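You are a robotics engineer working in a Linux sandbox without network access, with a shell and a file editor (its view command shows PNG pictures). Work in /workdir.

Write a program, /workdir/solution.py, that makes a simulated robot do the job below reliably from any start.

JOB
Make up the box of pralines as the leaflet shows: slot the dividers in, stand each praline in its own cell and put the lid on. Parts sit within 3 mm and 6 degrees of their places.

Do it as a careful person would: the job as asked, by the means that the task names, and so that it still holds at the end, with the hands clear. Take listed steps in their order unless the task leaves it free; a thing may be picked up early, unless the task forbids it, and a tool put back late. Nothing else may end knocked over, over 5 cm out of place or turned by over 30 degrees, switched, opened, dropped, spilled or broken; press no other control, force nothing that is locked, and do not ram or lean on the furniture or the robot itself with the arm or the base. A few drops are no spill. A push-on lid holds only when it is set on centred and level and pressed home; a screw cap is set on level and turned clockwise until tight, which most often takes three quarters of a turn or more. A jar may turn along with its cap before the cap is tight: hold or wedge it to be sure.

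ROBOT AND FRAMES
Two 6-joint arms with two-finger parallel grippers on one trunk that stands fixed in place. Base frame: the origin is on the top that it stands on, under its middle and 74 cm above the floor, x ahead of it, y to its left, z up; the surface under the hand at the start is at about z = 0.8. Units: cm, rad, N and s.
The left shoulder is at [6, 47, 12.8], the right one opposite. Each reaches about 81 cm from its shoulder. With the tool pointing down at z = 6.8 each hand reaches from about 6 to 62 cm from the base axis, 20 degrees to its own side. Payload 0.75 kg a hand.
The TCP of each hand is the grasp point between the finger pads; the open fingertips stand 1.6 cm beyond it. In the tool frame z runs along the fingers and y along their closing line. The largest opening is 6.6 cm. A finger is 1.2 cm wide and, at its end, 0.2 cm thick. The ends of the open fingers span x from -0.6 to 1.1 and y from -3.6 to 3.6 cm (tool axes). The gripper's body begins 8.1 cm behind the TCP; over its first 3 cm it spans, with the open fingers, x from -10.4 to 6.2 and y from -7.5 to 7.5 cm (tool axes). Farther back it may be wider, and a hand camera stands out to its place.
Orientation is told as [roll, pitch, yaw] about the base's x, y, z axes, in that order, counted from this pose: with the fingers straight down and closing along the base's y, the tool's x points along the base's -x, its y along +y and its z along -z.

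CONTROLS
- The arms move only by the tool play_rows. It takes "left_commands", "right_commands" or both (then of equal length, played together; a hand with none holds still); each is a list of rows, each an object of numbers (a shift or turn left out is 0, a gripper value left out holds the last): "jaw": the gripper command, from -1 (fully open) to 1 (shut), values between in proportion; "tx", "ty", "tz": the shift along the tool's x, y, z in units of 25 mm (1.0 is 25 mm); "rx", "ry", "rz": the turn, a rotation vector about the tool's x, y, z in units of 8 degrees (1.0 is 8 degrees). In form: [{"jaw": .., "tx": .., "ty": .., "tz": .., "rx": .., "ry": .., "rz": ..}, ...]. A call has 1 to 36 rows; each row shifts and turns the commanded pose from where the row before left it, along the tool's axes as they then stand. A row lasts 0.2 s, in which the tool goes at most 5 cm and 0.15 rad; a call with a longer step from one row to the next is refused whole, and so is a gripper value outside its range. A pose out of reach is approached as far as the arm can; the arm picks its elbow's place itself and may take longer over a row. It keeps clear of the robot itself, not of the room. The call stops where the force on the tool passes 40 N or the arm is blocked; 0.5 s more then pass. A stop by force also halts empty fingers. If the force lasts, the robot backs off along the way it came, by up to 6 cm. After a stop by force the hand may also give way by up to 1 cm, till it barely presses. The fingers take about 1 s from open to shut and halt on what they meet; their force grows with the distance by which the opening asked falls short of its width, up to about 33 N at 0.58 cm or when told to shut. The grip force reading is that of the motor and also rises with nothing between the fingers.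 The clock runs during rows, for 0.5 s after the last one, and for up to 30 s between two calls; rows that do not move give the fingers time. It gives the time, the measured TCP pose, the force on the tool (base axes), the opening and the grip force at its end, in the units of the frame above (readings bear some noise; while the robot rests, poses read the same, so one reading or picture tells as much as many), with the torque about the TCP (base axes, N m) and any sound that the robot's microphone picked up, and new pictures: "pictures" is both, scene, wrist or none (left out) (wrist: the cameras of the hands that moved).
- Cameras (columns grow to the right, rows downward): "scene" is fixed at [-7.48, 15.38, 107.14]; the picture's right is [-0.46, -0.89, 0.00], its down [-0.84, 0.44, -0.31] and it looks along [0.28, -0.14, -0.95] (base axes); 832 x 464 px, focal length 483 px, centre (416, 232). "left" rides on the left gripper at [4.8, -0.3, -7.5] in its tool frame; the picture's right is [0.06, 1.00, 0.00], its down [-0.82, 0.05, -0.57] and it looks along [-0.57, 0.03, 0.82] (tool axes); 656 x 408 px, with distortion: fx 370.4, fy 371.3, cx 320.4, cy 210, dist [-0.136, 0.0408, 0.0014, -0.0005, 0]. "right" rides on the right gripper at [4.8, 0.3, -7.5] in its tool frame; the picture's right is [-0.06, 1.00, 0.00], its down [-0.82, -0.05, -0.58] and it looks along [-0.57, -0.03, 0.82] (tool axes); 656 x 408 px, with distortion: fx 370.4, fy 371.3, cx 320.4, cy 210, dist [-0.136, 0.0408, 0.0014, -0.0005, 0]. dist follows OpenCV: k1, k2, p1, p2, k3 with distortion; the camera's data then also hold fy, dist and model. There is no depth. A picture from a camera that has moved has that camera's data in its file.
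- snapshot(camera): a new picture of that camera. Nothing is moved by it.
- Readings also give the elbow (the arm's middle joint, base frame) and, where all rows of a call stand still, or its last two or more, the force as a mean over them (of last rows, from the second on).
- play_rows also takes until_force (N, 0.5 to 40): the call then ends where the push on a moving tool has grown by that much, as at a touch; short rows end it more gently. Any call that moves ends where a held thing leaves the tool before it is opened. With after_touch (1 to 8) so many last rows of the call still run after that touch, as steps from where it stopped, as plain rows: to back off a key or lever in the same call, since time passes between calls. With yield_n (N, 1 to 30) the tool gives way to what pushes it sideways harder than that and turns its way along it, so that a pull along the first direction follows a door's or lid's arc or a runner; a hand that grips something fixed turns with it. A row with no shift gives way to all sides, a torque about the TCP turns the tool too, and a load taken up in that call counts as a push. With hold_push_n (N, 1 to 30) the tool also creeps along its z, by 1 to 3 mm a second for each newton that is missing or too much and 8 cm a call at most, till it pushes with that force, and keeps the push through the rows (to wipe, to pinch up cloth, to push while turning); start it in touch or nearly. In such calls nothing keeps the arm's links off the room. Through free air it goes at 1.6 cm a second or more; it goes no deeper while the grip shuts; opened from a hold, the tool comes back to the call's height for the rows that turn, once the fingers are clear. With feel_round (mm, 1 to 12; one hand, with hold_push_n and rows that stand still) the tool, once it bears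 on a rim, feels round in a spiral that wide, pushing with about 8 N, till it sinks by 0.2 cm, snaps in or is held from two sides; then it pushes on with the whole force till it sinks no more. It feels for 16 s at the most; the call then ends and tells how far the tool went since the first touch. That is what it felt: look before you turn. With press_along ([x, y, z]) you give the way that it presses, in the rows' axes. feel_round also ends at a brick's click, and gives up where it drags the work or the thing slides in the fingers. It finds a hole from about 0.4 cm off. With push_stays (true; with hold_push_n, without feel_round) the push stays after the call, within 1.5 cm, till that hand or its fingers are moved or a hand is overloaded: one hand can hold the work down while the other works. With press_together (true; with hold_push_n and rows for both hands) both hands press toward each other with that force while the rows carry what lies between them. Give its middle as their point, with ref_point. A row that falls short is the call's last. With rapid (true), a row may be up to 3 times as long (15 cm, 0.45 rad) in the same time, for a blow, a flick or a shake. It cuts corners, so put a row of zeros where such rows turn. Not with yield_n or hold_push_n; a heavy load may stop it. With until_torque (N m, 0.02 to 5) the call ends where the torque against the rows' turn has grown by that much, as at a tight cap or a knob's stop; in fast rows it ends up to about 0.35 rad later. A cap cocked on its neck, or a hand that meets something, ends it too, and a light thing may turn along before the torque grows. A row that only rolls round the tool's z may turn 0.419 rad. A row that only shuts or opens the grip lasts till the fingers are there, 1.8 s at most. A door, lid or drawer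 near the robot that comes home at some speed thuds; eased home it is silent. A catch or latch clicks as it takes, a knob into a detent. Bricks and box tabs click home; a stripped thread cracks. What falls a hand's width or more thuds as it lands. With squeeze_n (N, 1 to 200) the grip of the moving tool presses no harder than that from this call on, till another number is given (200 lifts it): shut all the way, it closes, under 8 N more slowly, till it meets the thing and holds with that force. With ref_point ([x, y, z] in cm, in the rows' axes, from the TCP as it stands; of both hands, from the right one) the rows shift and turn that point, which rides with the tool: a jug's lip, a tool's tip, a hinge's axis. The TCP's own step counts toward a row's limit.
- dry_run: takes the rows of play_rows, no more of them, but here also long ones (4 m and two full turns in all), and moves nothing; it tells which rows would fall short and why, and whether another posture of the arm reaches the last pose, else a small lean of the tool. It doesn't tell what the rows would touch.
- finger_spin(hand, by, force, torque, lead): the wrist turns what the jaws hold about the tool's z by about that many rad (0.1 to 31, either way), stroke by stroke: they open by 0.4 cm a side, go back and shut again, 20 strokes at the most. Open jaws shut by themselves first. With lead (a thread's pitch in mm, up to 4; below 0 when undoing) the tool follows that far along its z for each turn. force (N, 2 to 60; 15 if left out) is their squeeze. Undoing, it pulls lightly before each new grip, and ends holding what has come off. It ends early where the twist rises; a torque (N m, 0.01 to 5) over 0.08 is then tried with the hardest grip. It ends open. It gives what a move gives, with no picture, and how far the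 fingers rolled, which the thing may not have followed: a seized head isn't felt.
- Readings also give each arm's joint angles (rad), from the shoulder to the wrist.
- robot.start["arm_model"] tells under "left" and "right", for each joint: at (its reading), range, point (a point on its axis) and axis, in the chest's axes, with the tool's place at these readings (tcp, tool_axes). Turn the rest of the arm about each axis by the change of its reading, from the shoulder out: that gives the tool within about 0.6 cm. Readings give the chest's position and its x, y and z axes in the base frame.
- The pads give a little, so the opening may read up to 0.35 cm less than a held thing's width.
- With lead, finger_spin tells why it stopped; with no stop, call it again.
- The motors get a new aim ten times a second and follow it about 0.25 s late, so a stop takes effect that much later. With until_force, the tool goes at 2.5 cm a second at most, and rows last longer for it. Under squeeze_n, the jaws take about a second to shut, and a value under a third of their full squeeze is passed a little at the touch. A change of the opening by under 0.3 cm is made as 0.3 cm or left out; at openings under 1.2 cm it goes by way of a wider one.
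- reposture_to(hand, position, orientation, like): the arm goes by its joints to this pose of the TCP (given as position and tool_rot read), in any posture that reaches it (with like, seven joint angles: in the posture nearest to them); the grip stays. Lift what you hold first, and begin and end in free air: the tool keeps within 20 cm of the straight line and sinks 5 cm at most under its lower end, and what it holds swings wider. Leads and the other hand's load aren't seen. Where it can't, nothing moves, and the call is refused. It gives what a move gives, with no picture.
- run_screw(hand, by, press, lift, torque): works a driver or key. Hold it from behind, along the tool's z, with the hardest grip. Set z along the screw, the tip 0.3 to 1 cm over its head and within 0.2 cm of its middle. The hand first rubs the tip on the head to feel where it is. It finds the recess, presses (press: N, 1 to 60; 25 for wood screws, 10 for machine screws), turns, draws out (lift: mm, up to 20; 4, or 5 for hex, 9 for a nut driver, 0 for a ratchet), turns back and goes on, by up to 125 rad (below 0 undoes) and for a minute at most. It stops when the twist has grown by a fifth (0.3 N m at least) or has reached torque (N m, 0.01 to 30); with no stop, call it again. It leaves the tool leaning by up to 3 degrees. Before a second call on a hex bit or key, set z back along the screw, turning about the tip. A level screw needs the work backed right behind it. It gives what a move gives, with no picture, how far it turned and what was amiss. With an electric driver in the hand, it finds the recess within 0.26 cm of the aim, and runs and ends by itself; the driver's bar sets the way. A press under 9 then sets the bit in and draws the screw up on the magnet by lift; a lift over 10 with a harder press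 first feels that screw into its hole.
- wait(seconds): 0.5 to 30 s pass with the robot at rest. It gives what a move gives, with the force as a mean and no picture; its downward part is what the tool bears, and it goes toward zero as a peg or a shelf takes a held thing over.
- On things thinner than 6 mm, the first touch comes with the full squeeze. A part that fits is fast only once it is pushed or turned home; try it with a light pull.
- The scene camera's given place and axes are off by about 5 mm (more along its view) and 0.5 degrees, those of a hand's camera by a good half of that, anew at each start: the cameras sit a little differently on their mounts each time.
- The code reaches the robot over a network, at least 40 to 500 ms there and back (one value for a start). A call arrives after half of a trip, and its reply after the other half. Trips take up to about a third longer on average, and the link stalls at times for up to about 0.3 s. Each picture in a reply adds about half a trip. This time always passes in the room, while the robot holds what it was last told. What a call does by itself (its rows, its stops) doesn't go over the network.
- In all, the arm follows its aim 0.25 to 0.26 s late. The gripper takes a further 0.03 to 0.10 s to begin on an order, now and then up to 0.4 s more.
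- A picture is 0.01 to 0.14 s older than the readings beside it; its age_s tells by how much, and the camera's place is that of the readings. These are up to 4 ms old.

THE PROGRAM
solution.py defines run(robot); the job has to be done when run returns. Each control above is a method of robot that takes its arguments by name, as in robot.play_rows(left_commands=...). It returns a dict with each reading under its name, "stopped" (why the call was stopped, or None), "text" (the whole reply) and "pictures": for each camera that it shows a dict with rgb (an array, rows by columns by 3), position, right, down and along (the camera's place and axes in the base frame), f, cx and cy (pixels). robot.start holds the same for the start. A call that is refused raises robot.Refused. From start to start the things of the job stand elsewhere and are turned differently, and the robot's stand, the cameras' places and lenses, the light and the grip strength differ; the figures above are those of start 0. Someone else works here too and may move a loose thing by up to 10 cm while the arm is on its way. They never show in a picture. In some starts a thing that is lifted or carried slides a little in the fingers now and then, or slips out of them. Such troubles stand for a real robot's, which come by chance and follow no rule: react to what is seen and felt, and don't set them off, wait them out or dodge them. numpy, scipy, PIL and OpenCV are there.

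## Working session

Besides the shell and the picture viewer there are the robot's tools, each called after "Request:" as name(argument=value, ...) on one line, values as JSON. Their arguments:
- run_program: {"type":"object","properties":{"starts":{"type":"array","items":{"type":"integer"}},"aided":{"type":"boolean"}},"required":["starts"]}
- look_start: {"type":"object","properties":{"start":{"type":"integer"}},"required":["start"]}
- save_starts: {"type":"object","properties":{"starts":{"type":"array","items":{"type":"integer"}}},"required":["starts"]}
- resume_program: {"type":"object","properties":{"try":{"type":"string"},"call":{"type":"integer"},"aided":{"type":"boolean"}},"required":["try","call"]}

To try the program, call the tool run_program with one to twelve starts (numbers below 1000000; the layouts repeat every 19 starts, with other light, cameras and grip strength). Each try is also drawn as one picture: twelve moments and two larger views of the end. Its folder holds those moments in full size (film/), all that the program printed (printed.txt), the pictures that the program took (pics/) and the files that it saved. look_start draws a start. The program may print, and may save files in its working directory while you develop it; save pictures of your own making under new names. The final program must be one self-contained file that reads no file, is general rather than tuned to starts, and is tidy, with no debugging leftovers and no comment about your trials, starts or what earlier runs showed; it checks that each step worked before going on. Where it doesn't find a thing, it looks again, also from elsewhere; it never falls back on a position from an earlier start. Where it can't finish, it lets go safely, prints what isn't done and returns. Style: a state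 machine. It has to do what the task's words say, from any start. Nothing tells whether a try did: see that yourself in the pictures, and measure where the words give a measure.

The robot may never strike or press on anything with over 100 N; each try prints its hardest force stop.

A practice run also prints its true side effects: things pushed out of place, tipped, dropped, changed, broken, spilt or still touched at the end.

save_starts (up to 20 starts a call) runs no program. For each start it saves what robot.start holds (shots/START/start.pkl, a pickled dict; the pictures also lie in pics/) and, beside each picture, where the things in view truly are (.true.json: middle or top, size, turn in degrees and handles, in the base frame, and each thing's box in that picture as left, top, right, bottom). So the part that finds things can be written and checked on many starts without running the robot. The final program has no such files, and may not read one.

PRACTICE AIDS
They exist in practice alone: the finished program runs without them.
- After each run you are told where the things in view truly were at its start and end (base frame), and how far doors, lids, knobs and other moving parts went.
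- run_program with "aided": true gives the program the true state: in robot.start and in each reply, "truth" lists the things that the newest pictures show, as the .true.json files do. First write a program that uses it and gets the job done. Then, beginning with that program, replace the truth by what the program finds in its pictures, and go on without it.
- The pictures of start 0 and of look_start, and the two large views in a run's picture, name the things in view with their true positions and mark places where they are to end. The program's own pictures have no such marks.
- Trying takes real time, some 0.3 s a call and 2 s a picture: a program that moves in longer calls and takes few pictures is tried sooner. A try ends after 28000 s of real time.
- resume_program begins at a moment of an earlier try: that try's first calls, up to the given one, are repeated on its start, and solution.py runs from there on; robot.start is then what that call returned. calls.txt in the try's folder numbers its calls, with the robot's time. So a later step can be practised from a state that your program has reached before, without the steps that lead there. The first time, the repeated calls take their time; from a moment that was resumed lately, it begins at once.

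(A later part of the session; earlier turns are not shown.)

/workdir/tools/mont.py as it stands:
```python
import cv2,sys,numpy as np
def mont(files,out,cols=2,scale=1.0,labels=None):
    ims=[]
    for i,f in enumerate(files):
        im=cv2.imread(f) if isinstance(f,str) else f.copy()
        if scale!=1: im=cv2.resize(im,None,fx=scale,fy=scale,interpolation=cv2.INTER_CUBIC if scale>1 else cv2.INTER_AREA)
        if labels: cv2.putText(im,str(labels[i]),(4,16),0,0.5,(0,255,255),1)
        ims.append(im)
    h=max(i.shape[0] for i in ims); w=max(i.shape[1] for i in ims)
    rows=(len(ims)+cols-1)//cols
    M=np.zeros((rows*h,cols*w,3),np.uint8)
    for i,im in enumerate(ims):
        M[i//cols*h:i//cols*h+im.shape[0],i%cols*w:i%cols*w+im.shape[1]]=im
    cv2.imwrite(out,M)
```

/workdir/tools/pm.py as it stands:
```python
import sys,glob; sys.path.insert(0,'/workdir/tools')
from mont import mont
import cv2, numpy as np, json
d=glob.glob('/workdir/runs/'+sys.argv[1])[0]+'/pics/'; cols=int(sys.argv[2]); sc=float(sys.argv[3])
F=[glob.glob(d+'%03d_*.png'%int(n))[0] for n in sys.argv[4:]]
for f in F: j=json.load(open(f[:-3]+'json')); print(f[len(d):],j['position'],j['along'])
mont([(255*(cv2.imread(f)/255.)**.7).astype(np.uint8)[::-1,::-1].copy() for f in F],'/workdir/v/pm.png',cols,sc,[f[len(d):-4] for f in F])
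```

View /workdir/runs/064_start190001/film.png

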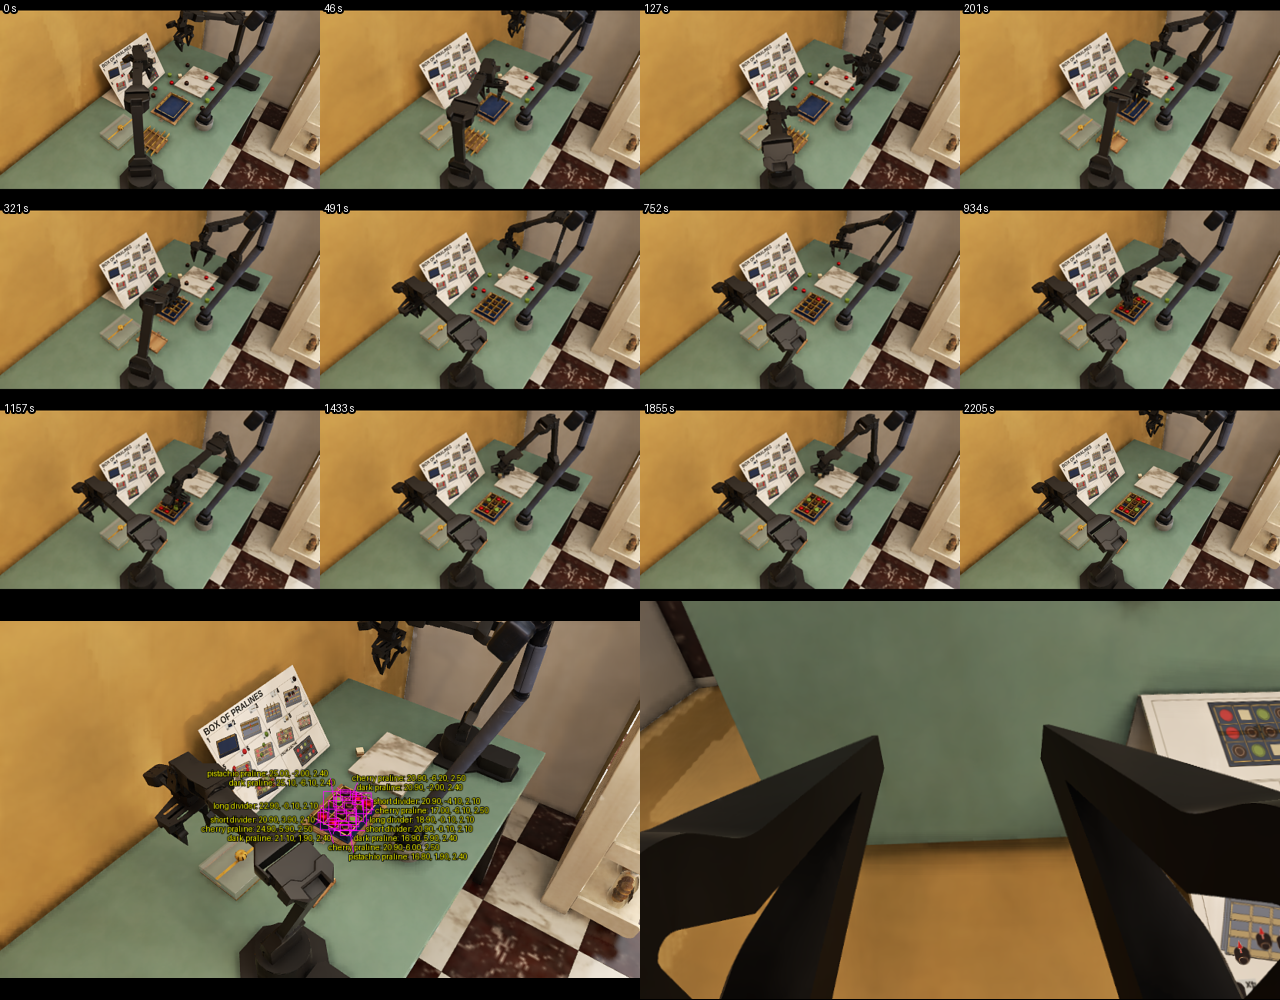

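```bash
cd /workdir && cat src/90_job.py
```

```text
# ---------------------------------------------------------------- the job

PATIENCE = 24  # so many setbacks and moves by way of the table without progress end the job
SURE = 1000  # the merit of a thing whose place is known
SURVEY = {"left": [(14, 14, 0.3), (36, 4, 0.5), (46, 20, 0.3), (44, 38, 0), (22, 30, 0.3)],
          "right": [(14, -10, -0.3), (36, -6, -0.5), (46, -20, -0.3), (44, -42, 0), (28, -44, 0), (22, -26, -0.3)]}


class Job:
    """The state machine. Each state is a method that does one step and returns the next state, or raises Setback.

    Getting ready: set_up_cameras, find_box, calibrate, survey, find_rack.
    Each divider: post_watch, take_divider, slot_divider (seek_divider), leave_divider.
    Each praline and the lid: choose, inspect (look_around, centre), decide, take, lift, put or put_lid, release.
    Checks: check_cell (centre), check_box, check_lid.
    """

    def __init__(self, robot):
        self.robot = robot
        self.left, self.right = self.arms = [Arm(robot, "left"), Arm(robot, "right")]
        self.calibration = Calibration(self.arms)
        self.slotted, self.things = [], []  # the dividers that are in, and the loose things that are known
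        self.filled, self.unchecked, self.askew = [], [], set()  # cells
        self.lookouts = {arm: list(SURVEY[arm.name]) for arm in self.arms}  # where each hand looks in a survey
        self.box_checked, self.lid_in_way, self.lid_on = True, False, False
        self.surveys = self.setbacks = self.detours = self.centrings = 0
        self.room = self.pictures = self.thing = self.plan = self.grip = self.lid_home = self.at_work = None

    def progress(self):
        return len(self.slotted) + len(self.filled) - len(self.unchecked)

    def recover(self, state, setback):
        """The state to go on from after a setback. A grip that has failed is noted, so that another is tried."""
        print("Setback:", setback)
        note("Setback:", setback)  #D
        if not isinstance(setback, Setback): import traceback; note("VALUE ERROR", traceback.format_exc())  #D
        self.setbacks += 1
        if state in (self.take, self.lift):
            self.room.mishaps.append(self.thing.pose @ self.plan.grip)
        return getattr(setback, "state", None) or (self.decide if state == self.take else state)

    # ---- looking

    def park(self, arm):
        arm.travel(tool_at((33, 42 * arm.side, 26), 0, 0.1), 18)

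    def employ(self, arm):
        """Have the other hand out of the way."""
        self.at_work, other = arm, self.right if arm is self.left else self.left
        if distance(other.pose[:3, 3], (33, 42 * other.side)) > 3 or other.pose[2, 3] < 20:
            self.park(other)

    def glance(self, arm, x, y, twist=0.0):
        """A picture of a place on the table and of all around it, from high up."""
        arm.open_in_air()
        arm.travel(arm.viewpoint(np.array([x, y, 0.0]), 35, twist, -0.25), 18)
        return arm.look()

    def sight(self, arm, name, shape, view, span=1.0):
        """Look at a fixed thing from a viewpoint and, if it is there, calibrate by it."""
        arm.travel(arm.viewpoint(self.calibration.pose_of(name)[:3, 3] + 2 * UP, *view), 8)
        picture = arm.look()
        pose = invert(picture.pose) @ self.calibration.pose_of(name)
        fit = shape.search(picture, pose, span)
        note(name, arm.name, picture.index, fit.share, fit.agreeing, mm(difference(picture.pose @ fit.pose, self.calibration.pose_of(name))))  #D
        if fit.share > max(0.62, 0.75 - 0.04 * self.setbacks) and fit.agreeing > 60:
            self.calibration.add(name, picture, fit)
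            return True
        return False

    def locate(self, picture, name, shape):
        """The pose of a fixed thing as a hand sees it from where it is now."""
        expected = self.calibration.pose_of(name)
        fit = shape.fit(picture, invert(picture.pose) @ expected, (0.15, 0.006), (6, 4, 3, 2))
        note("  locate", name, picture.index, fit.share, fit.agreeing, mm(difference(picture.arm.pose, picture.pose @ fit.pose @ invert(expected) @ picture.arm.pose))[:3])  #D
        return picture.pose @ fit.pose if fit.agreeing > 25 else expected

    # ---- getting ready

    def set_up_cameras(self):
        """Find how each camera sits on its hand."""
        for arm in self.arms:
            self.park(arm)
            arm.open_in_air()
            wide = arm.look()
            arm.open_to(1.4)
            arm.mount = fit_mount([wide, arm.look()], arm.mount)
            arm.open_in_air()
        return self.find_box

    def find_box(self):
        """Look for the box with the scene camera and with the right hand, each time from another place."""
        scene = Picture(self.robot.snapshot(camera="scene")["pictures"]["scene"])
        record(scene)  #D
        away, angle = min(self.setbacks, 3), 2.4 * self.setbacks
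        nearer = self.glance(self.right, 27 + 3 * away * np.cos(angle), 3 + 6 * away * np.sin(angle))
        for patch in sorted(blue_patches(nearer) + blue_patches(scene), key=lambda patch: -patch[3])[:4]:
            note("patch", np.array(patch))  #D
            self.calibration.places["box"] = np.array(patch[:3])
            if self.sight(self.right, "box", BoxShape(), (32, 0, -0.1), 3.5):
                return self.calibrate
        raise Setback("the box was not found")

    def calibrate(self):
        """Find the joint errors of both arms by looking at the box from several sides."""
        for arm in (self.right, self.left):
            seen = arm is self.right or self.sight(arm, "box", BoxShape(), (32, 0, -0.1), 3.5)
            for view in ((27, -0.6, 0), (25, 0.7, 0), (24, 0, 0.3)):
                seen += self.sight(arm, "box", BoxShape(), view, (3.5, 2, 1, 1)[seen])
            if seen < 3:
                raise Setback(f"the {arm.name} hand does not see the box well")
            if arm is self.right:
                self.park(arm)
        return self.survey

    def survey(self):
        """Look over the whole table with both hands, each time from somewhat different places."""
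        STATE["tag"] = "survey"  #D
        self.pictures, swing, aside = [], 0.4 * np.sin(2.2 * self.surveys), 9 * np.sin(1.3 * self.surveys) ** 3
        self.surveys += 1
        for arm in (self.left, self.right):
            self.employ(arm)
            for x, y, twist in self.lookouts[arm]:
                self.pictures.append(self.glance(arm, x, y + aside * arm.side, twist + swing))
        self.park(self.right)
        self.room = self.left.room = self.right.room = Room(self.pictures, self.calibration.pose_of("box"))
        self.things = self.room.spot(self.pictures)
        self.room.bow = next((thing.place for thing in self.things if thing.kind is LID), None)
        note("things", [(t.kind.name[:2], round(float(t.merit)), t.place[:2].round()) for t in self.things])  #D
        return self.find_rack if len(self.slotted) < len(DIVIDERS) else self.choose

    def find_rack(self):
        """Find the rack of dividers among the wooden things that the survey has shown."""
        box, shape = self.calibration.places["box"], RackShape(DIVIDERS)
        patches = [patch for p in self.pictures for patch in wooden_patches(p) if distance(patch, box) > 15]
        for patch in sorted(patches, key=lambda patch: distance(patch, box))[:4]:
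            self.calibration.places["rack"] = np.r_[patch[:2], box[2]]
            if (self.sight(self.left, "rack", shape, (28, 0, -0.1), 3)
                    and self.sight(self.left, "rack", shape, (22, -0.9, 0))):
                return self.post_watch
        raise Setback("the rack was not found", self.survey)

    # ---- dividers

    def divider_grip(self, divider):
        """The tool's pose in the divider's frame. It leans where the arm would else be too straight to move finely."""
        slot, spare = shift(z=4) @ self.calibration.pose_of("box") @ divider.in_box, 4 if divider.long else 2.5
        pinch = 0, -1.0 if divider.long else 0, DIVIDER_HEIGHT - 0.95
        grips = [tool_at(pinch, -np.pi / 2, lean) @ invert(TIPS) for lean in np.radians([0, 8, 16, 24, 30])]
        return next((grip for grip in grips if self.left.chain.reaches(slot @ grip, spare)), grips[-1])

    def post_watch(self):
        """Set the right hand where it sees the face of the next dividers and is out of the left one's way."""
        box, long = self.calibration.pose_of("box"), DIVIDERS[len(self.slotted)].long
        work = [shift(z=rise) @ box @ divider.in_box @ self.divider_grip(divider)
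                for divider in DIVIDERS if divider.long == long for rise in (0, divider.show_height + 1)]
        twist = bearing(box[:3, 0]) + (0.7 if long else 1.5) - bearing(box[:3, 3] - self.right.chain.shoulder)
        views = [self.right.viewpoint(box[:3, 3] + 2.5 * UP, gap, twist, 0.25) for gap in range(28, 46)]
        view = next((view for view in views if min(gap_between_hands(view, pose) for pose in work) > 5), views[-1])
        note("watch gap", 28 + [v is view for v in views].index(True))  #D
        self.right.travel(view, 14)
        return self.take_divider

    def take_divider(self):
        """Draw the next divider out of the rack by its upper edge."""
        divider, arm = DIVIDERS[len(self.slotted)], self.left
        STATE["tag"] = f"div{len(self.slotted)}"  #D
        grip = self.divider_grip(divider)
        arm.open_to(1.8)
        arm.travel(shift(z=1.6) @ self.calibration.pose_of("rack") @ divider.in_rack @ grip, 8)
        slot = self.locate(arm.look(), "rack", RackShape(DIVIDERS[len(self.slotted):])) @ divider.in_rack
        arm.approach(slot @ grip, 0.12, 3, UP)
        arm.squeeze(HARDEST)
        note("  grip", arm.opening, arm.grip_force)  #D
        self.grip = to_pose(to_vector(invert(slot) @ arm.pose @ invert(grip)) * [0, 1, 1, 1, 0, 0]) @ grip
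        arm.move(shift(z=3) @ arm.pose, speed=1)
        return self.slot_divider

    def watch_divider(self, divider, box, expected, spans=()):
        """Fit the divider as the right hand sees it, near an expected pose in the box."""
        picture, tool = self.right.look(), invert(box) @ self.left.pose
        seen = invert(picture.pose) @ self.locate(picture, "box", BoxShape(self.slotted))
        fit = fit_divider(picture, seen, self.slotted, divider, expected, tool, spans)  #D
        LOG[-1]["extra"] = dict(box=seen, div=fit.pose, k=len(self.slotted), tool=tool)  #D
        note("  watch", fit.share, fit.agreeing, "slip", mm(to_vector(self.grip @ invert(tool) @ fit.pose))[1:4], "at", mm(to_vector(invert(divider.in_box) @ fit.pose)))  #D
        return fit  #D
        return fit_divider(picture, seen, self.slotted, divider, expected, tool, spans)

    def correct_grip(self, divider, box):
        """Feel that the divider is in the fingers, and see how it truly sits there."""
        if self.left.opening < 0.035:
            raise Setback("the divider is not in the fingers", self.seek_divider)
        expected = invert(box) @ self.left.pose @ invert(self.grip)
        held = self.watch_divider(divider, box, expected, (0.6, 1.5))
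        if held.share < 0.45 or held.agreeing < 25:
            raise Setback("the divider does not show in the fingers")
        slip = to_vector(invert(held.pose) @ expected) * [0, 1, 1, 1, 0, 0]
        self.grip = to_pose(slip * np.where(np.abs(slip) < [1, 0.15, 0.15, 0.008, 1, 1], 0.5, 1)) @ self.grip
        self.left.taken_at = self.calibration.pose_of("rack") @ divider.in_rack @ self.grip

    def slot_divider(self):
        """Lead the lower end of the tilted divider into its slot and up to the wall, then level the divider down.

        After each setback the other end goes first, and a little to one side.
        """
        divider, arm = DIVIDERS[len(self.slotted)], self.left
        box, end = self.calibration.pose_of("box"), (1 if divider.long else -1) * (-1) ** self.setbacks
        groping = min(0.025 * self.setbacks, 0.12) * np.sin(2.4 * self.setbacks)
        aside = groping if divider.long else 0.04 + groping

        def tool_for(along, height, tilt, slot=divider.in_box):
            pitch = -end * tilt * 0.5 / divider.half_length
            return box @ slot @ shift(aside, end * along, height) @ turn(x=pitch) @ self.grip

        def miss(goal):
            return difference(arm.pose, goal)[:3] @ (box @ divider.in_box)[:3, :3]

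        in_view = (divider if divider.long else DIVIDERS[2]).in_box
        arm.travel(tool_for(-0.3, divider.show_height, 1, in_view), min(9, arm.pose[2, 3] + 1))
        box = self.locate(arm.look(), "box", BoxShape(self.slotted))
        self.correct_grip(divider, box)
        if not divider.long:
            arm.move(tool_for(-0.3, 3.5, 1))
            box = self.locate(arm.look(), "box", BoxShape(self.slotted))
        above, inside = tool_for(-0.2, 2.75, 1), tool_for(0.12, 1.45, 1)
        arm.approach(above, origin=unit(difference(above, inside)[:3]))
        arm.move(inside, speed=0.2, trust=0)
        note("  P2", 10 * miss(inside), arm.reply["left_wrist_force"])  #D
        aside -= 0.7 * miss(inside)[0]
        arm.move(tool_for(0.14, 0.95, 0.8), tool_for(0.05, 0.45, 0), speed=0.2, trust=0)
        divider_slip(self, arm)  #D
        note("  P3", 10 * (miss(tool_for(0, 0.45, 0)) + [aside, 0, 0]), arm.reply["left_wrist_force"])  #D
        if miss(tool_for(0, 0.45, 0))[2] < 0.35:
            arm.move(tool_for(0.05 * end, -0.45, 0), speed=0.25, trust=0)
            arm.bear_down(14 if miss(tool_for(0, 0, 0))[2] > 0.1 else 9)
        note("  P4", mm(to_vector(invert(box @ divider.in_box) @ arm.pose @ invert(self.grip))), arm.reply["left_wrist_force"])  #D
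        if miss(tool_for(0, 0, 0))[2] < 0.5 and self.gap_under(divider, box) < 1.0:
            arm.open_to(1.3)
            if self.gap_under(divider, box) < 0.24:
                return self.leave_divider
            arm.squeeze(HARDEST)
        arm.move(tool_for(0, 3.3, 0), speed=0.6, trust=0)
        raise Setback("the divider did not go into its slots")

    def gap_under(self, divider, box):
        """How far the higher end of a divider in its slots is seen to be over the floor of the box."""
        fit = self.watch_divider(divider, box, divider.in_box)
        offset = to_vector(invert(divider.in_box) @ fit.pose)
        return offset[2] + abs(offset[3]) * divider.half_length if fit.share > 0.35 else np.inf

    def seek_divider(self):
        """See whether a divider that has left the fingers is down in its slots; else go back to the rack for it."""
        gap = self.gap_under(DIVIDERS[len(self.slotted)], self.calibration.pose_of("box"))
        return self.leave_divider if gap < 0.24 else self.take_divider

    def leave_divider(self):
        """Draw the open fingers off a divider that was seen to be down in its slots."""
        divider = DIVIDERS[len(self.slotted)]
        self.left.move(shift(z=4) @ self.left.pose, speed=1)
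        self.slotted.append(divider)
        if len(self.slotted) == len(DIVIDERS):
< truncated lines 262-390 >
...inct([self.thing] + near + self.things + outside)
        return self.centre if self.needs_centring() else self.decide

    def look_around(self):
        """Look for things around the place where one was missed."""
        arm, place = self.at_work, self.thing.place
        arm.travel(arm.viewpoint(place, 32, 0, -0.25), 8.5)
        elsewhere = [thing for thing in self.room.spot([arm.look()]) if distance(thing.place, place) > 2]
        self.things = distinct(elsewhere + self.things)
        return self.choose

    def decide(self):
        """Plan the thing's move, with the hand that has looked at it if that can do it."""
        self.centrings = 0
        plan = self.plan_move([self.at_work]) or self.plan_move(self.arms)
        if plan is None:
            self.thing.merit = 0
            raise Setback(f"no way was found to move the {self.thing.kind.name}", self.choose)
        self.plan = plan
        note("  plan", plan.arm.name, float(plan.cost), plan.cell, plan.goal[:3, 3], "open", float(plan.opening), np.degrees([tilt_of(plan.goal)]), [np.degrees(plan.arm.chain.to_polar(x @ plan.grip)[3:]) for x in (self.thing.pose, plan.goal)])  #D
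        return self.take

    def holds(self):
        arm = self.plan.arm
        return arm.taken_at is not None and 1.5 < arm.opening < 2 * self.thing.kind.body.radius + 0.6

    def take(self):
        """See that the thing is still in its place, and grip it gently."""
        arm, kind = self.plan.arm, self.thing.kind
        STATE["tag"] = f"take {kind.name}"  #D
        self.employ(arm)
        arm.open_in_air(self.plan.opening)
        arm.travel(shift(z=3) @ self.thing.pose @ self.plan.grip, 7.5)
        picture = self.look_at(arm, self.thing.place)
        leeway = 0.3, 0.3, 0.05, 0.002, 0.002, 0.002 if kind in ROUND else 0.05
        seen = refine_body([picture], kind, [self.thing.pose], leeway)
        note("  before", len(LOG) - 1, float(seen.merit), mm(difference(seen.pose, self.thing.pose)))  #D
        LOG[-1]["extra"] = dict(kind=kind.name, pose=seen.pose)  #D
        if seen.merit < 0.5 * kind.least_merit:
            raise Setback(f"the {kind.name} has moved", self.inspect)
        pose = invert(picture.correction) @ seen.pose
        if kind is LID and self.lid_home is None:
            self.lid_home = stood_up(pose)
        arm.approach(pose @ self.plan.grip, *((0.1, 3) if picture.box is None else (0.05, 5)))
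        arm.squeeze(kind.squeeze)
        note("  grip", arm.opening, arm.grip_force, "tips", (picture.correction @ arm.pose @ TIPS)[2, 3])  #D
        hard_squeeze(self, arm)  #D
        self.grip = invert(pose) @ arm.pose
        self.grip = self.grip @ shift(y=invert(self.grip)[1, 3])
        self.grip[:3, :3] = self.plan.grip[:3, :3]
        return self.lift

    def lift(self):
        """Raise the thing a little, and see that it stays in the fingers."""
        arm, kind = self.plan.arm, self.thing.kind
        if self.holds():
            arm.move(shift(z=3) @ arm.taken_at, speed=1)
        if not self.holds():
            arm.open_to(self.plan.opening)
            arm.let_go()
            raise Setback(f"the fingers do not hold the {kind.name}", self.inspect)
        self.things = [thing for thing in self.things if thing is not self.thing]
        self.box_checked &= kind is LID or not self.room.at_box(self.thing.place)
        return self.put_lid if kind is LID else self.put

    def hover(self, rise, height, load=()):
        """Carry the thing to some way over its goal; give a picture of it, and its pose if it has not slid."""
        arm, kind = self.plan.arm, self.thing.kind
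        test_drop(self, arm, rise, height, load)  #D
        if self.holds():
            arm.travel(shift(z=rise) @ self.plan.goal @ self.grip, height, 2.2, load)
        if not self.holds():
            arm.open_in_air()
            self.lookouts[arm].append((*arm.pose[:2, 3], 0))
            self.box_checked, self.lid_in_way = False, kind is LID
            raise Setback(f"the {kind.name} slipped out of the fingers", self.survey)
        return arm.look(), arm.pose @ invert(self.grip)

    def turn_back(self):
        """Change the plan so that the thing is set down where it came from."""
        self.plan.goal, self.plan.cell = shift(z=0.25) @ self.thing.pose, None
        raise Setback(f"the {self.thing.kind.name} has slid in the fingers")

    def put(self):
        """Lower the praline to the table, or as deep into its cell as the fingers fit between the dividers."""
        arm, kind, cell, goal = self.plan.arm, self.thing.kind, self.plan.cell, self.plan.goal
        STATE["tag"] = f"put {kind.name}"  #D
        picture, expected = self.hover(3, 8)
        held = refine_body([picture], kind, [expected], (0.06, 0.06, 0.3, 0.002, 0.002, 0.002))
        note("  held", picture.index, float(held.merit), arm.opening, mm(difference(held.pose, expected)))  #D
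        LOG[-1]["extra"] = dict(kind=kind.name, pose=held.pose)  #D
        if cell and kind is not CHERRY and tilt_of(search_body([picture], kind, [held.place]).pose) > 0.25:
            self.turn_back()
        if held.merit > 0.35 * kind.least_merit:
            self.grip = invert(held.pose) @ arm.pose
        rise = max(0.1, self.room.least_rise(goal @ self.grip, arm.opening + 0.1))
        if cell:
            goal = self.see_box(picture, held) @ invert(self.room.box) @ goal
        low_slip(self, arm, shift(z=rise) @ goal @ self.grip)  #D
        arm.approach(shift(z=rise + 0.45) @ goal @ self.grip, 0.06 if cell else 0.15)
        arm.move(shift(z=rise) @ goal @ self.grip, speed=0.25, trust=0)
        note("  down", float(rise), mm(difference(arm.pose, shift(z=rise) @ goal @ self.grip))[:3], arm.reply[f"{arm.name}_wrist_force"])  #D
        peek(arm, "low")  #D
        return self.release

    def put_lid(self):
        """Lower the lid straight onto the box, or onto the table, and press it lightly."""
        arm, goal = self.plan.arm, self.plan.goal
        STATE["tag"] = "put lid"  #D
        picture, expected = self.hover(4.5, 11, apply(invert(self.grip), LID_OUTLINE))
        turned = [expected @ turn(z=yaw) for yaw, in lattice((0.3, 0.05))]
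        held = refine_body([picture], LID, turned, (0.15, 0.15, 0.15, 0.03, 0.03, 0.06), 0)
        note("  held", picture.index, float(held.merit), arm.opening, mm(difference(held.pose, expected)))  #D
        LOG[-1]["extra"] = dict(kind=LID.name, pose=held.pose)  #D
        slid = difference(held.pose, expected)
        if self.plan.cell and (held.merit < LID.least_merit or np.hypot(*slid[3:5]) > 0.09):
            self.turn_back()
        if held.merit > LID.least_merit:
            self.grip = invert(nudge(expected, slid * [1, 1, 1, 0, 0, 1])) @ arm.pose
        if self.plan.cell:
            goal = self.see_box(picture) @ invert(self.room.box) @ goal
        arm.approach(shift(z=2.5) @ goal @ self.grip, origin=1.4 * UP)
        low_slip(self, arm, goal @ self.grip)  #D
        arm.move(shift(z=-0.25) @ goal @ self.grip, speed=0.3, trust=0)
        note("  lid", mm(difference(arm.pose, goal @ self.grip)), arm.reply[f"{arm.name}_wrist_force"])  #D
        return self.release

    def release(self):
        """Let go of the thing, and note where it now is."""
        arm, kind, cell = self.plan.arm, self.thing.kind, self.plan.cell
        arm.let_go(0.34 if kind is not LID and self.room.at_box(self.plan.goal[:3, 3]) else 1.2)
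        if cell == ON_TOP:
            return self.check_lid
        if cell:
            self.fill(cell)
        else:
            self.things.append(Thing(kind, stood_up(self.plan.goal), SURE))
            self.lid_in_way = False
            self.detours += 1
        return self.choose

    # ---- checks

    def check_cell(self):
        """See that a praline stands upright in the middle of its cell."""
        cell = self.unchecked[-1]
        kind, seat = PATTERN[cell], self.seat(cell)
        STATE["tag"] = f"check {kind.name}"  #D
        self.thing = search_body(self.study(seat[:3, 3]), kind, [seat[:3, 3]])
        LOG[-1]["extra"] = dict(kind=kind.name, pose=self.thing.pose, cell=cell)  #D
        note("  CELL", kind.name, cell, len(LOG) - 1, float(self.thing.merit), mm(offset_from(seat, self.thing)), np.array(STATE["rival"]))  #D
        if self.needs_centring():
            return self.centre
        self.unchecked.pop()
        self.centrings = 0
        if not stands_in(self.thing, seat):
            self.filled.remove(cell)
            self.box_checked = False
            raise Setback(f"a {kind.name} does not stand in its cell", self.choose)
        self.askew.discard(cell)
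        if not is_centred(self.thing, seat, 0.29):
            self.askew.add(cell)
        return self.choose

    def centre(self):
        """Push a praline into the middle of its cell, to stay or to be gripped, by closing the fingers on its top."""
        kind, seat = self.thing.kind, self.seat_under(self.thing)
        look_again = self.check_cell if self.unchecked else self.inspect
        STATE["tag"] = f"centre {kind.name}"  #D
        self.centrings += 1
        offset = offset_from(seat, self.thing)
        across = bearing(seat[:3, 0]) + bearing(offset) - (0 if kind in ROUND else wrap(bearing(offset), np.pi / 2))
        play = 2 * np.hypot(*offset[:2]) + (0.4 if kind in ROUND else 0.85)
        opening = min(kind.body.width(self.thing.pose, turn(z=across)[:3, 0]) + play, PITCH + 0.15)
        planner = Planner(self.room, self.arms, Thing(kind, seat))
        plan = best_plan(plan for arm in self.arms for plan in planner.pinches(arm, across, opening))
        if plan is None:
            return look_again
        self.plan, arm = plan, plan.arm
        rise = self.room.least_rise(seat @ plan.grip, opening)
        self.employ(arm)
        arm.open_in_air(opening)
        arm.travel(shift(z=3) @ seat @ plan.grip, 8)
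        arm.approach(invert(self.look_at(arm, seat[:3, 3]).correction) @ shift(z=rise) @ seat @ plan.grip, 0.06)
        peek(arm, "around")  #D
        arm.squeeze(kind.squeeze)
        note("  centre", arm.name, float(rise), arm.opening, arm.grip_force)  #D
        peek(arm, "pinched")  #D
        arm.let_go(0.5)
        return look_again

    def check_box(self):
        """See that all that was put into the box is still in its place, and that nothing else has got into it."""
        STATE["tag"] = "check box"  #D
        pictures = self.study(self.room.box[:3, 3] + RIM * UP, 12)
        spotted = [thing for thing in self.room.spot(pictures, self.seated())
                   if thing.kind is not LID and self.room.at_box(thing.place)]
        strays = [Thing(stray.kind, stray.pose, SURE) for stray in self.confirm(pictures, spotted)]
        strays += [Thing(self.thing.kind, self.seat(cell), SURE) for cell in PATTERN
                   if cell not in self.filled and not self.room.is_empty(cell, pictures)]
        self.things = distinct(strays + self.things)
        for cell in self.filled:
            seen = search_body(pictures, PATTERN[cell], [self.seat(cell)[:3, 3]])
            note("  AUDIT", PATTERN[cell].name, cell, pictures[0].index, float(seen.merit), mm(offset_from(self.seat(cell), seen)), np.array(STATE["rival"]))  #D
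            if not (stands_in(seen, self.seat(cell)) and is_centred(seen, self.seat(cell), 0.2)):
                self.unchecked.append(cell)
        self.box_checked = True
        return self.choose

    def check_lid(self):
        """See that the lid is down on the box, square and in the middle, and that the pralines are still in place."""
        STATE["tag"] = "check lid"  #D
        seat = self.seat(ON_TOP)
        pictures = self.study(seat[:3, 3], 12)
        lid = search_body(pictures, LID, [seat[:3, 3]])
        note("  LID", len(LOG) - 3, float(lid.merit), mm(offset_from(seat, lid)), np.array(STATE["rival"]))  #D
        shaken = sum(has_shifted(praline, pictures) for praline in self.seated()) >= 3
        if stands_in(lid, seat) and is_centred(lid, seat, 0.24) and offset_from(seat, lid)[2] < 0.3 and not shaken:
            self.lid_on = True
            return None
        self.lid_in_way = shaken or lid.merit < LID.least_merit or distance(lid.place, seat[:3, 3]) > 1
        self.box_checked = not self.lid_in_way
        self.things = [lid]
        raise Setback("pralines have shifted under the lid" if shaken else "the lid does not sit well", self.choose)

    def finish(self):
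        """Set down what is still held, clear the hands and tell what is not done."""
        for arm in self.arms:
            try:
                if arm.taken_at is not None:
                    arm.travel(shift(z=0.3) @ arm.taken_at, 11, 2.2)
                if arm.shut:
                    arm.let_go(0.6)
                self.park(arm)
            except Setback as setback:
                print(setback)
        counts = {"dividers not slotted in": len(DIVIDERS) - len(self.slotted),
                  "pralines not in their cells": len(PATTERN) - len(self.filled),
                  "pralines not seen to be in the middle of their cells": len(self.askew.union(self.unchecked)),
                  "lid not on": int(not self.lid_on)}
        missing = [f"{what}: {count}" for what, count in counts.items() if count]
        print("Not done: " + "; ".join(missing) if missing else "The box is made up.")


def offset_from(seat, thing):
    """How a thing is shifted and turned from a seat, leaving out turns that make no difference to it."""
    offset = to_vector(invert(seat) @ stood_up(thing.pose))
    offset[5] = 0 if thing.kind in ROUND else wrap(offset[5], np.pi if thing.kind is LID else np.pi / 2)
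    return offset


def stands_in(thing, seat):
    return (thing.merit > 0.7 * thing.kind.least_merit and tilt_of(thing.pose) < UPRIGHT
            and np.linalg.norm(thing.place - seat[:3, 3]) < 1.1)


def is_centred(thing, seat, tolerance):
    offset = offset_from(seat, thing)
    return np.hypot(*offset[:2]) < tolerance and abs(offset[5]) < 0.3 * tolerance


def has_shifted(praline, pictures):
    """Whether a praline shows clearly, and off the middle of its cell."""
    seen = refine_body(pictures, praline.kind, [praline.pose], (1, 1, 0.1, 0.002, 0.002, 0.05), 0.6)
    return stands_in(seen, praline.pose) and not is_centred(seen, praline.pose, 0.27)


def run(robot):
    robot = Spy(robot)  #D
    job = Job(robot)
    state, progress = job.set_up_cameras, 0
    while state and job.setbacks + job.detours < PATIENCE:
        try:
            note("STATE", state.__name__, robot.calls, robot.clock)  #D
            if job.progress() >= STOP_AT or robot.calls > MAX_CALLS: break  #D
            state = state()
        except (Setback, ValueError) as setback:  # a fit that has nothing to go by raises ValueError
            state = job.recover(state, setback)
        if job.progress() > progress:
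            progress, job.setbacks, job.detours = job.progress(), 0, 0
    job.finish()
run = saving(run)  #D
```

```bash
cd /workdir && sed -n 258,392p src/90_job.py
```

```text
        divider = DIVIDERS[len(self.slotted)]
        self.left.move(shift(z=4) @ self.left.pose, speed=1)
        self.slotted.append(divider)
        if len(self.slotted) == len(DIVIDERS):
            return self.choose
        return self.take_divider if DIVIDERS[len(self.slotted)].long == divider.long else self.post_watch

    # ---- pralines and lid

    def seat(self, cell):
        """The pose of what belongs in a cell, or of the lid."""
        if cell == ON_TOP:
            return self.room.box @ shift(z=LID.seat_height) @ turn(z=np.pi / 2)
        return self.room.box @ shift(*cell, PATTERN[cell].seat_height)

    def seat_under(self, praline):
        """The pose that a praline would have in the middle of the cell nearest to it."""
        seats = [self.room.box @ shift(*cell, praline.kind.seat_height) for cell in PATTERN]
        return min(seats, key=lambda seat: distance(seat[:3, 3], praline.place))

    def needs_centring(self):
        """Whether the thing is a praline that stands in a cell, off its middle, and has not been pushed too often."""
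        seat = self.seat_under(self.thing)
        return (self.thing.kind is not LID and stands_in(self.thing, seat) and self.centrings < 6
                and not is_centred(self.thing, seat, 0.18 + 0.01 * self.centrings))

    def free_seats(self, kind):
        """Where a thing of a kind is wanted, by cell. A lid that is in the way is first laid back where it was."""
        if kind is LID:
            return {None: self.lid_home} if self.lid_in_way else {ON_TOP: self.seat(ON_TOP)}
        return {cell: self.seat(cell) for cell in PATTERN if PATTERN[cell] is kind and cell not in self.filled}

    def seated(self):
        return [Thing(PATTERN[cell], self.seat(cell)) for cell in self.filled]

    def fill(self, cell):
        self.filled.append(cell)
        self.unchecked.append(cell)
        self.box_checked &= len(self.filled) < len(PATTERN)

    def see_box(self, picture, *held):
        """The box as it shows in a picture, with all that is in it and with things held over it."""
        pralines = [apply(invert(self.room.box), thing.place) for thing in self.seated() + list(held)]
        return self.locate(picture, "box", BoxShape(self.slotted, pralines))

    def look_at(self, arm, place):
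        """A picture of a place; at the box it is anchored to the box."""
        picture = arm.look()
        if self.room.at_box(place):
            picture.anchor(self.see_box(picture), self.room.box)
            LOG[-1]["anchor"] = picture.box, picture.correction  #D
        return picture

    def close_views(self, arm, place, back):
        """Three poses from which a hand sees a place, from as different sides as are handy."""
        outward, drawn_back = bearing(place - arm.chain.shoulder), shift(back - 5.5, 0, -back)
        views = [(tool_at(place, outward + twist, lean) @ drawn_back, 0.04 * twist ** 2 + 0.5 * lean ** 2)
                 for twist, lean in product(np.linspace(-1.6, 1.6, 9), (-0.2, 0, 0.2, 0.4, 0.55))]
        views = [(pose, cost) for pose, cost in views if arm.chain.reaches(pose) and self.room.is_clear(pose)]
        if not views:
            lean = 0.1 if distance(place, arm.chain.shoulder) > 30 else -0.7
            return [arm.viewpoint(place, 2 * back + 12, twist, lean) for twist in (0, -0.6, 0.6)]
        rays = unit(np.array([place - (pose @ arm.mount)[:3, 3] for pose, _ in views]))
        costs = np.array([cost + 0.1 * max(0, 4 - arm.chain.body_gap(pose)) + 0.3 * self.room.mishaps_near(pose)
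                          for pose, cost in views])
        chosen = [costs.argmin()]
        while len(chosen) < 3:
            chosen.append((np.linalg.norm(rays[:, None] - rays[chosen], axis=2).min(1).clip(0, 0.45) - costs).argmax())
        return [views[k][0] for k in chosen]

    def study(self, place, back=7, arm=None):
        """Three pictures of a place from close by, with the hand last used unless the other is much nearer."""
        arm = arm or min(self.arms, key=lambda arm: distance(arm.chain.shoulder, place) - 20 * (arm is self.at_work))
        self.employ(arm)
        arm.open_in_air()
        pictures = []
        for view in self.close_views(arm, place, back):
            arm.travel(view, 8.5 + 3 * self.lid_in_way)
            pictures.append(self.look_at(arm, place))
        return pictures

    def confirm(self, pictures, spotted):
        """The loose things that are truly where some were spotted."""
        found = [search_body(pictures, thing.kind, self.room.guesses(thing)) for thing in spotted]
        note("  confirm", pictures[0].index, [(t.kind.name[:2], round(float(t.merit), 1), t.place, round(np.degrees(tilt_of(t.pose)))) for t in found])  #D
        return surest([thing for thing in found if thing.place[2] > 0.6
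                       and thing.merit * thing.colour_share(pictures) > 0.7 * thing.kind.least_merit
                       and all(np.linalg.norm(thing.place - other.place) > 1.5 for other in self.seated())])

    def plan_move(self, arms):
        others = [other for other in self.things if distance(other.place, self.thing.place) > 2.2]
        planner = Planner(self.room, self.arms, self.thing, others, 4 + 2 * self.detours)
        return best_plan(plan for arm in arms for plan in planner.plans(arm, self.free_seats(self.thing.kind)))

    def choose(self):
        """Check the box wherever there is doubt; else pick what to fetch next, in the leaflet's order."""
        if not self.lid_in_way and (self.unchecked or not self.box_checked):
            return self.check_cell if self.unchecked else self.check_box
        kind = LID if self.lid_in_way else next(kind for kind in PRALINES + [LID] if self.free_seats(kind))
        alike = [thing for thing in self.things if thing.kind is kind]
        self.thing = max(alike, key=lambda thing: thing.merit, default=Thing(kind, np.eye(4)))
        if not alike:
            self.box_checked = kind is LID
            raise Setback(f"no {kind.name} is in sight", self.survey)
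        return self.inspect

    def inspect(self):
        """Look at the chosen thing from close by, with the hand that is likely to move it."""
        kind, place = self.thing.kind, self.thing.place
        STATE["tag"] = f"inspect {kind.name}"  #D
        self.things = [thing for thing in self.things if thing is not self.thing]
        rough = self.plan_move(self.arms)
        if rough is None:
            note("  unreachable", place, float(self.thing.merit))  #D
            raise Setback(f"a {kind.name} is out of reach", self.choose)
        pictures = self.study(place, 12 if kind is LID else 7, rough.arm)
        spotted = self.room.spot(pictures, self.seated())
        outside = [thing for thing in spotted if not self.room.at_box(thing.place)]
        near = [thing for thing in spotted
                if distance(thing.place, place) < 6 and (thing.kind is kind or thing in outside)]
        if not any(thing.kind is kind and distance(thing.place, place) < 0.8 for thing in near):
            near.append(Thing(kind, shift(*place)))
        near = self.confirm(pictures, near)
        note("  expected", place)  #D
        alike = [thing for thing in near if thing.kind is kind]
        if not alike:
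            raise Setback(f"the {kind.name} is not where it was", self.look_around)
        self.thing = min(alike, key=lambda thing: distance(thing.place, place))
        for cell, seat in self.free_seats(kind).items():
            if cell in PATTERN and stands_in(self.thing, seat):
                self.fill(cell)
                return self.choose
        self.things = distinct([self.thing] + near + self.things + outside)
        return self.centre if self.needs_centring() else self.decide
```

```bash
cd /workdir && ls runs/064_start190001/pics | grep png | tail -n 100 | tr '\n' ' '; grep -n snapshot runs/064_start190001/calls.txt | awk '{printf "%s@%s ", $1,$2}' | tail -c 1800
```

```text
567_right.png 575_right.png 577_right.png 579_right.png 581_right.png 583_right.png 585_right.png 588_right.png 596_right.png 598_right.png 600_right.png 603_right.png 611_right.png 613_right.png 615_right.png 619_right.png 627_right.png 629_right.png 631_right.png 634_right.png 643_right.png 645_right.png 647_right.png 650_right.png 659_right.png 661_right.png 663_right.png 666_right.png 675_right.png 677_right.png 679_right.png 682_right.png 690_right.png 692_right.png 694_right.png 698_right.png 705_right.png 707_right.png 709_right.png 712_right.png 720_right.png 722_right.png 724_right.png 728_right.png 736_right.png 738_right.png 740_right.png 743_right.png 751_right.png 753_right.png 755_right.png 759_right.png 767_right.png 769_right.png 771_right.png 774_right.png 782_right.png 784_right.png 786_right.png 790_right.png 797_right.png 799_right.png 801_right.png 804_right.png 812_right.png 814_right.png 816_right.png 819_right.png 828_right.png 830_right.png 832_right.png 835_right.png 843_right.png 845_right.png 847_right.png 850_right.png 859_right.png 861_right.png 863_right.png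 866_right.png 873_right.png 875_right.png 877_right.png 880_right.png 887_right.png 889_right.png 891_right.png 894_right.png 903_right.png 905_right.png 907_right.png 910_right.png 919_right.png 921_right.png 923_right.png 926_right.png 934_right.png 936_right.png 939_right.png 942_right.png .3 434:434@965.1 437:437@972.4 442:442@984.0 451:451@1002.3 453:453@1006.4 455:455@1012.9 457:457@1018.2 459:459@1022.6 461:461@1029.7 464:464@1039.0 470:470@1055.8 477:477@1070.6 479:479@1074.6 481:481@1081.2 484:484@1092.6 489:489@1105.4 496:496@1120.7 498:498@1125.1 500:500@1132.0 503:503@1139.5 510:510@1157.7 518:518@1171.3 520:520@1175.4 522:522@1181.9 524:524@1189.5 526:526@1193.9 528:528@1200.7 531:531@1207.6 538:538@1226.0 540:540@1230.5 542:542@1237.3 545:545@1247.8 553:553@1271.8 555:555@1276.2 557:557@1283.3 560:560@1294.3 568:568@1316.3 570:570@1320.8 572:572@1327.6 575:575@1338.5 583:583@1360.9 585:585@1365.4 587:587@1372.3 590:590@1378.4 599:599@1404.6 601:601@1409.0 603:603@1415.9 606:606@1422.0 614:614@1445.9 616:616@1450.3 618:618@1457.2 621:621@1468.4 629:629@1490.9 631:631@1495.4 633:633@1502.2 636:636@1508.6 643:643@1529.7 645:645@1534.1 647:647@1541.0 650:650@1551.7 658:658@1573.5 660:660@1577.9 662:662@1584.7 665:665@1590.8 673:673@1614.2 675:675@1618.7 677:677@1625.5 680:680@1636.4 688:688@1658.4 690:690@1662.8 692:692@1669.7 695:695@1675.7 703:703@1699.7 705:705@1704.2 707:707@1711.0 710:710@1721.8 718:718@1744.1 720:720@1748.5 722:722@1755.3 725:725@1761.4 732:732@1782.5 734:734@1786.9 736:736@1793.8 739:739@1804.5 747:747@1826.5 749:749@1830.9 751:751@1837.7 754:754@1843.9 762:762@1867.5 764:764@1872.0 766:766@1878.8 769:769@1889.8 777:777@1911.8 779:779@1916.2 781:781@1923.1 784:784@1933.9 792:792@1956.2 794:794@1960.7 796:796@1967.5 799:799@1973.5 806:806@1994.3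 808:808@1998.7 810:810@2005.6 813:813@2011.8 820:820@2032.2 822:822@2036.7 824:824@2043.5 827:827@2054.9 835:835@2077.3 837:837@2081.8 839:839@2088.6 842:842@2094.8 851:851@2121.6 853:853@2126.0 855:855@2132.8 858:858@2144.5 866:866@2166.8 868:868@2171.2 870:870@2178.1 873:873@2184.4 
```

```bash
cd /workdir && python tools/pm.py 064_start190001 4 0.6 575 577 579 581 583 585 588 596 598 600 603 619
```

```text
575_right.png [14.65, -2.8, 16.38] [0.1468, 0.6101, -0.7785]
577_right.png [9.72, 2.21, 16.56] [0.5884, 0.13, -0.7981]
579_right.png [23.63, -1.66, 15.16] [-0.5725, 0.4539, -0.6827]
581_right.png [27.77, -29.7, 15.6] [0.5084, 0.3759, -0.7748]
583_right.png [27.23, -22.54, 15.67] [0.5397, -0.2689, -0.7978]
585_right.png [34.37, -31.8, 15.9] [-0.1073, 0.5783, -0.8087]
588_right.png [32.79, -26.65, 14.45] [-0.1637, 0.2701, -0.9488]
596_right.png [27.29, -29.77, 15.76] [0.5081, 0.3718, -0.7769]
598_right.png [26.75, -22.67, 15.68] [0.5363, -0.271, -0.7994]
600_right.png [34.03, -31.98, 15.84] [-0.106, 0.5741, -0.812]
603_right.png [26.02, -19.59, 10.7] [0.6469, -0.5901, -0.4829]
619_right.png [32.88, -26.64, 14.51] [-0.1648, 0.2648, -0.9501]
```

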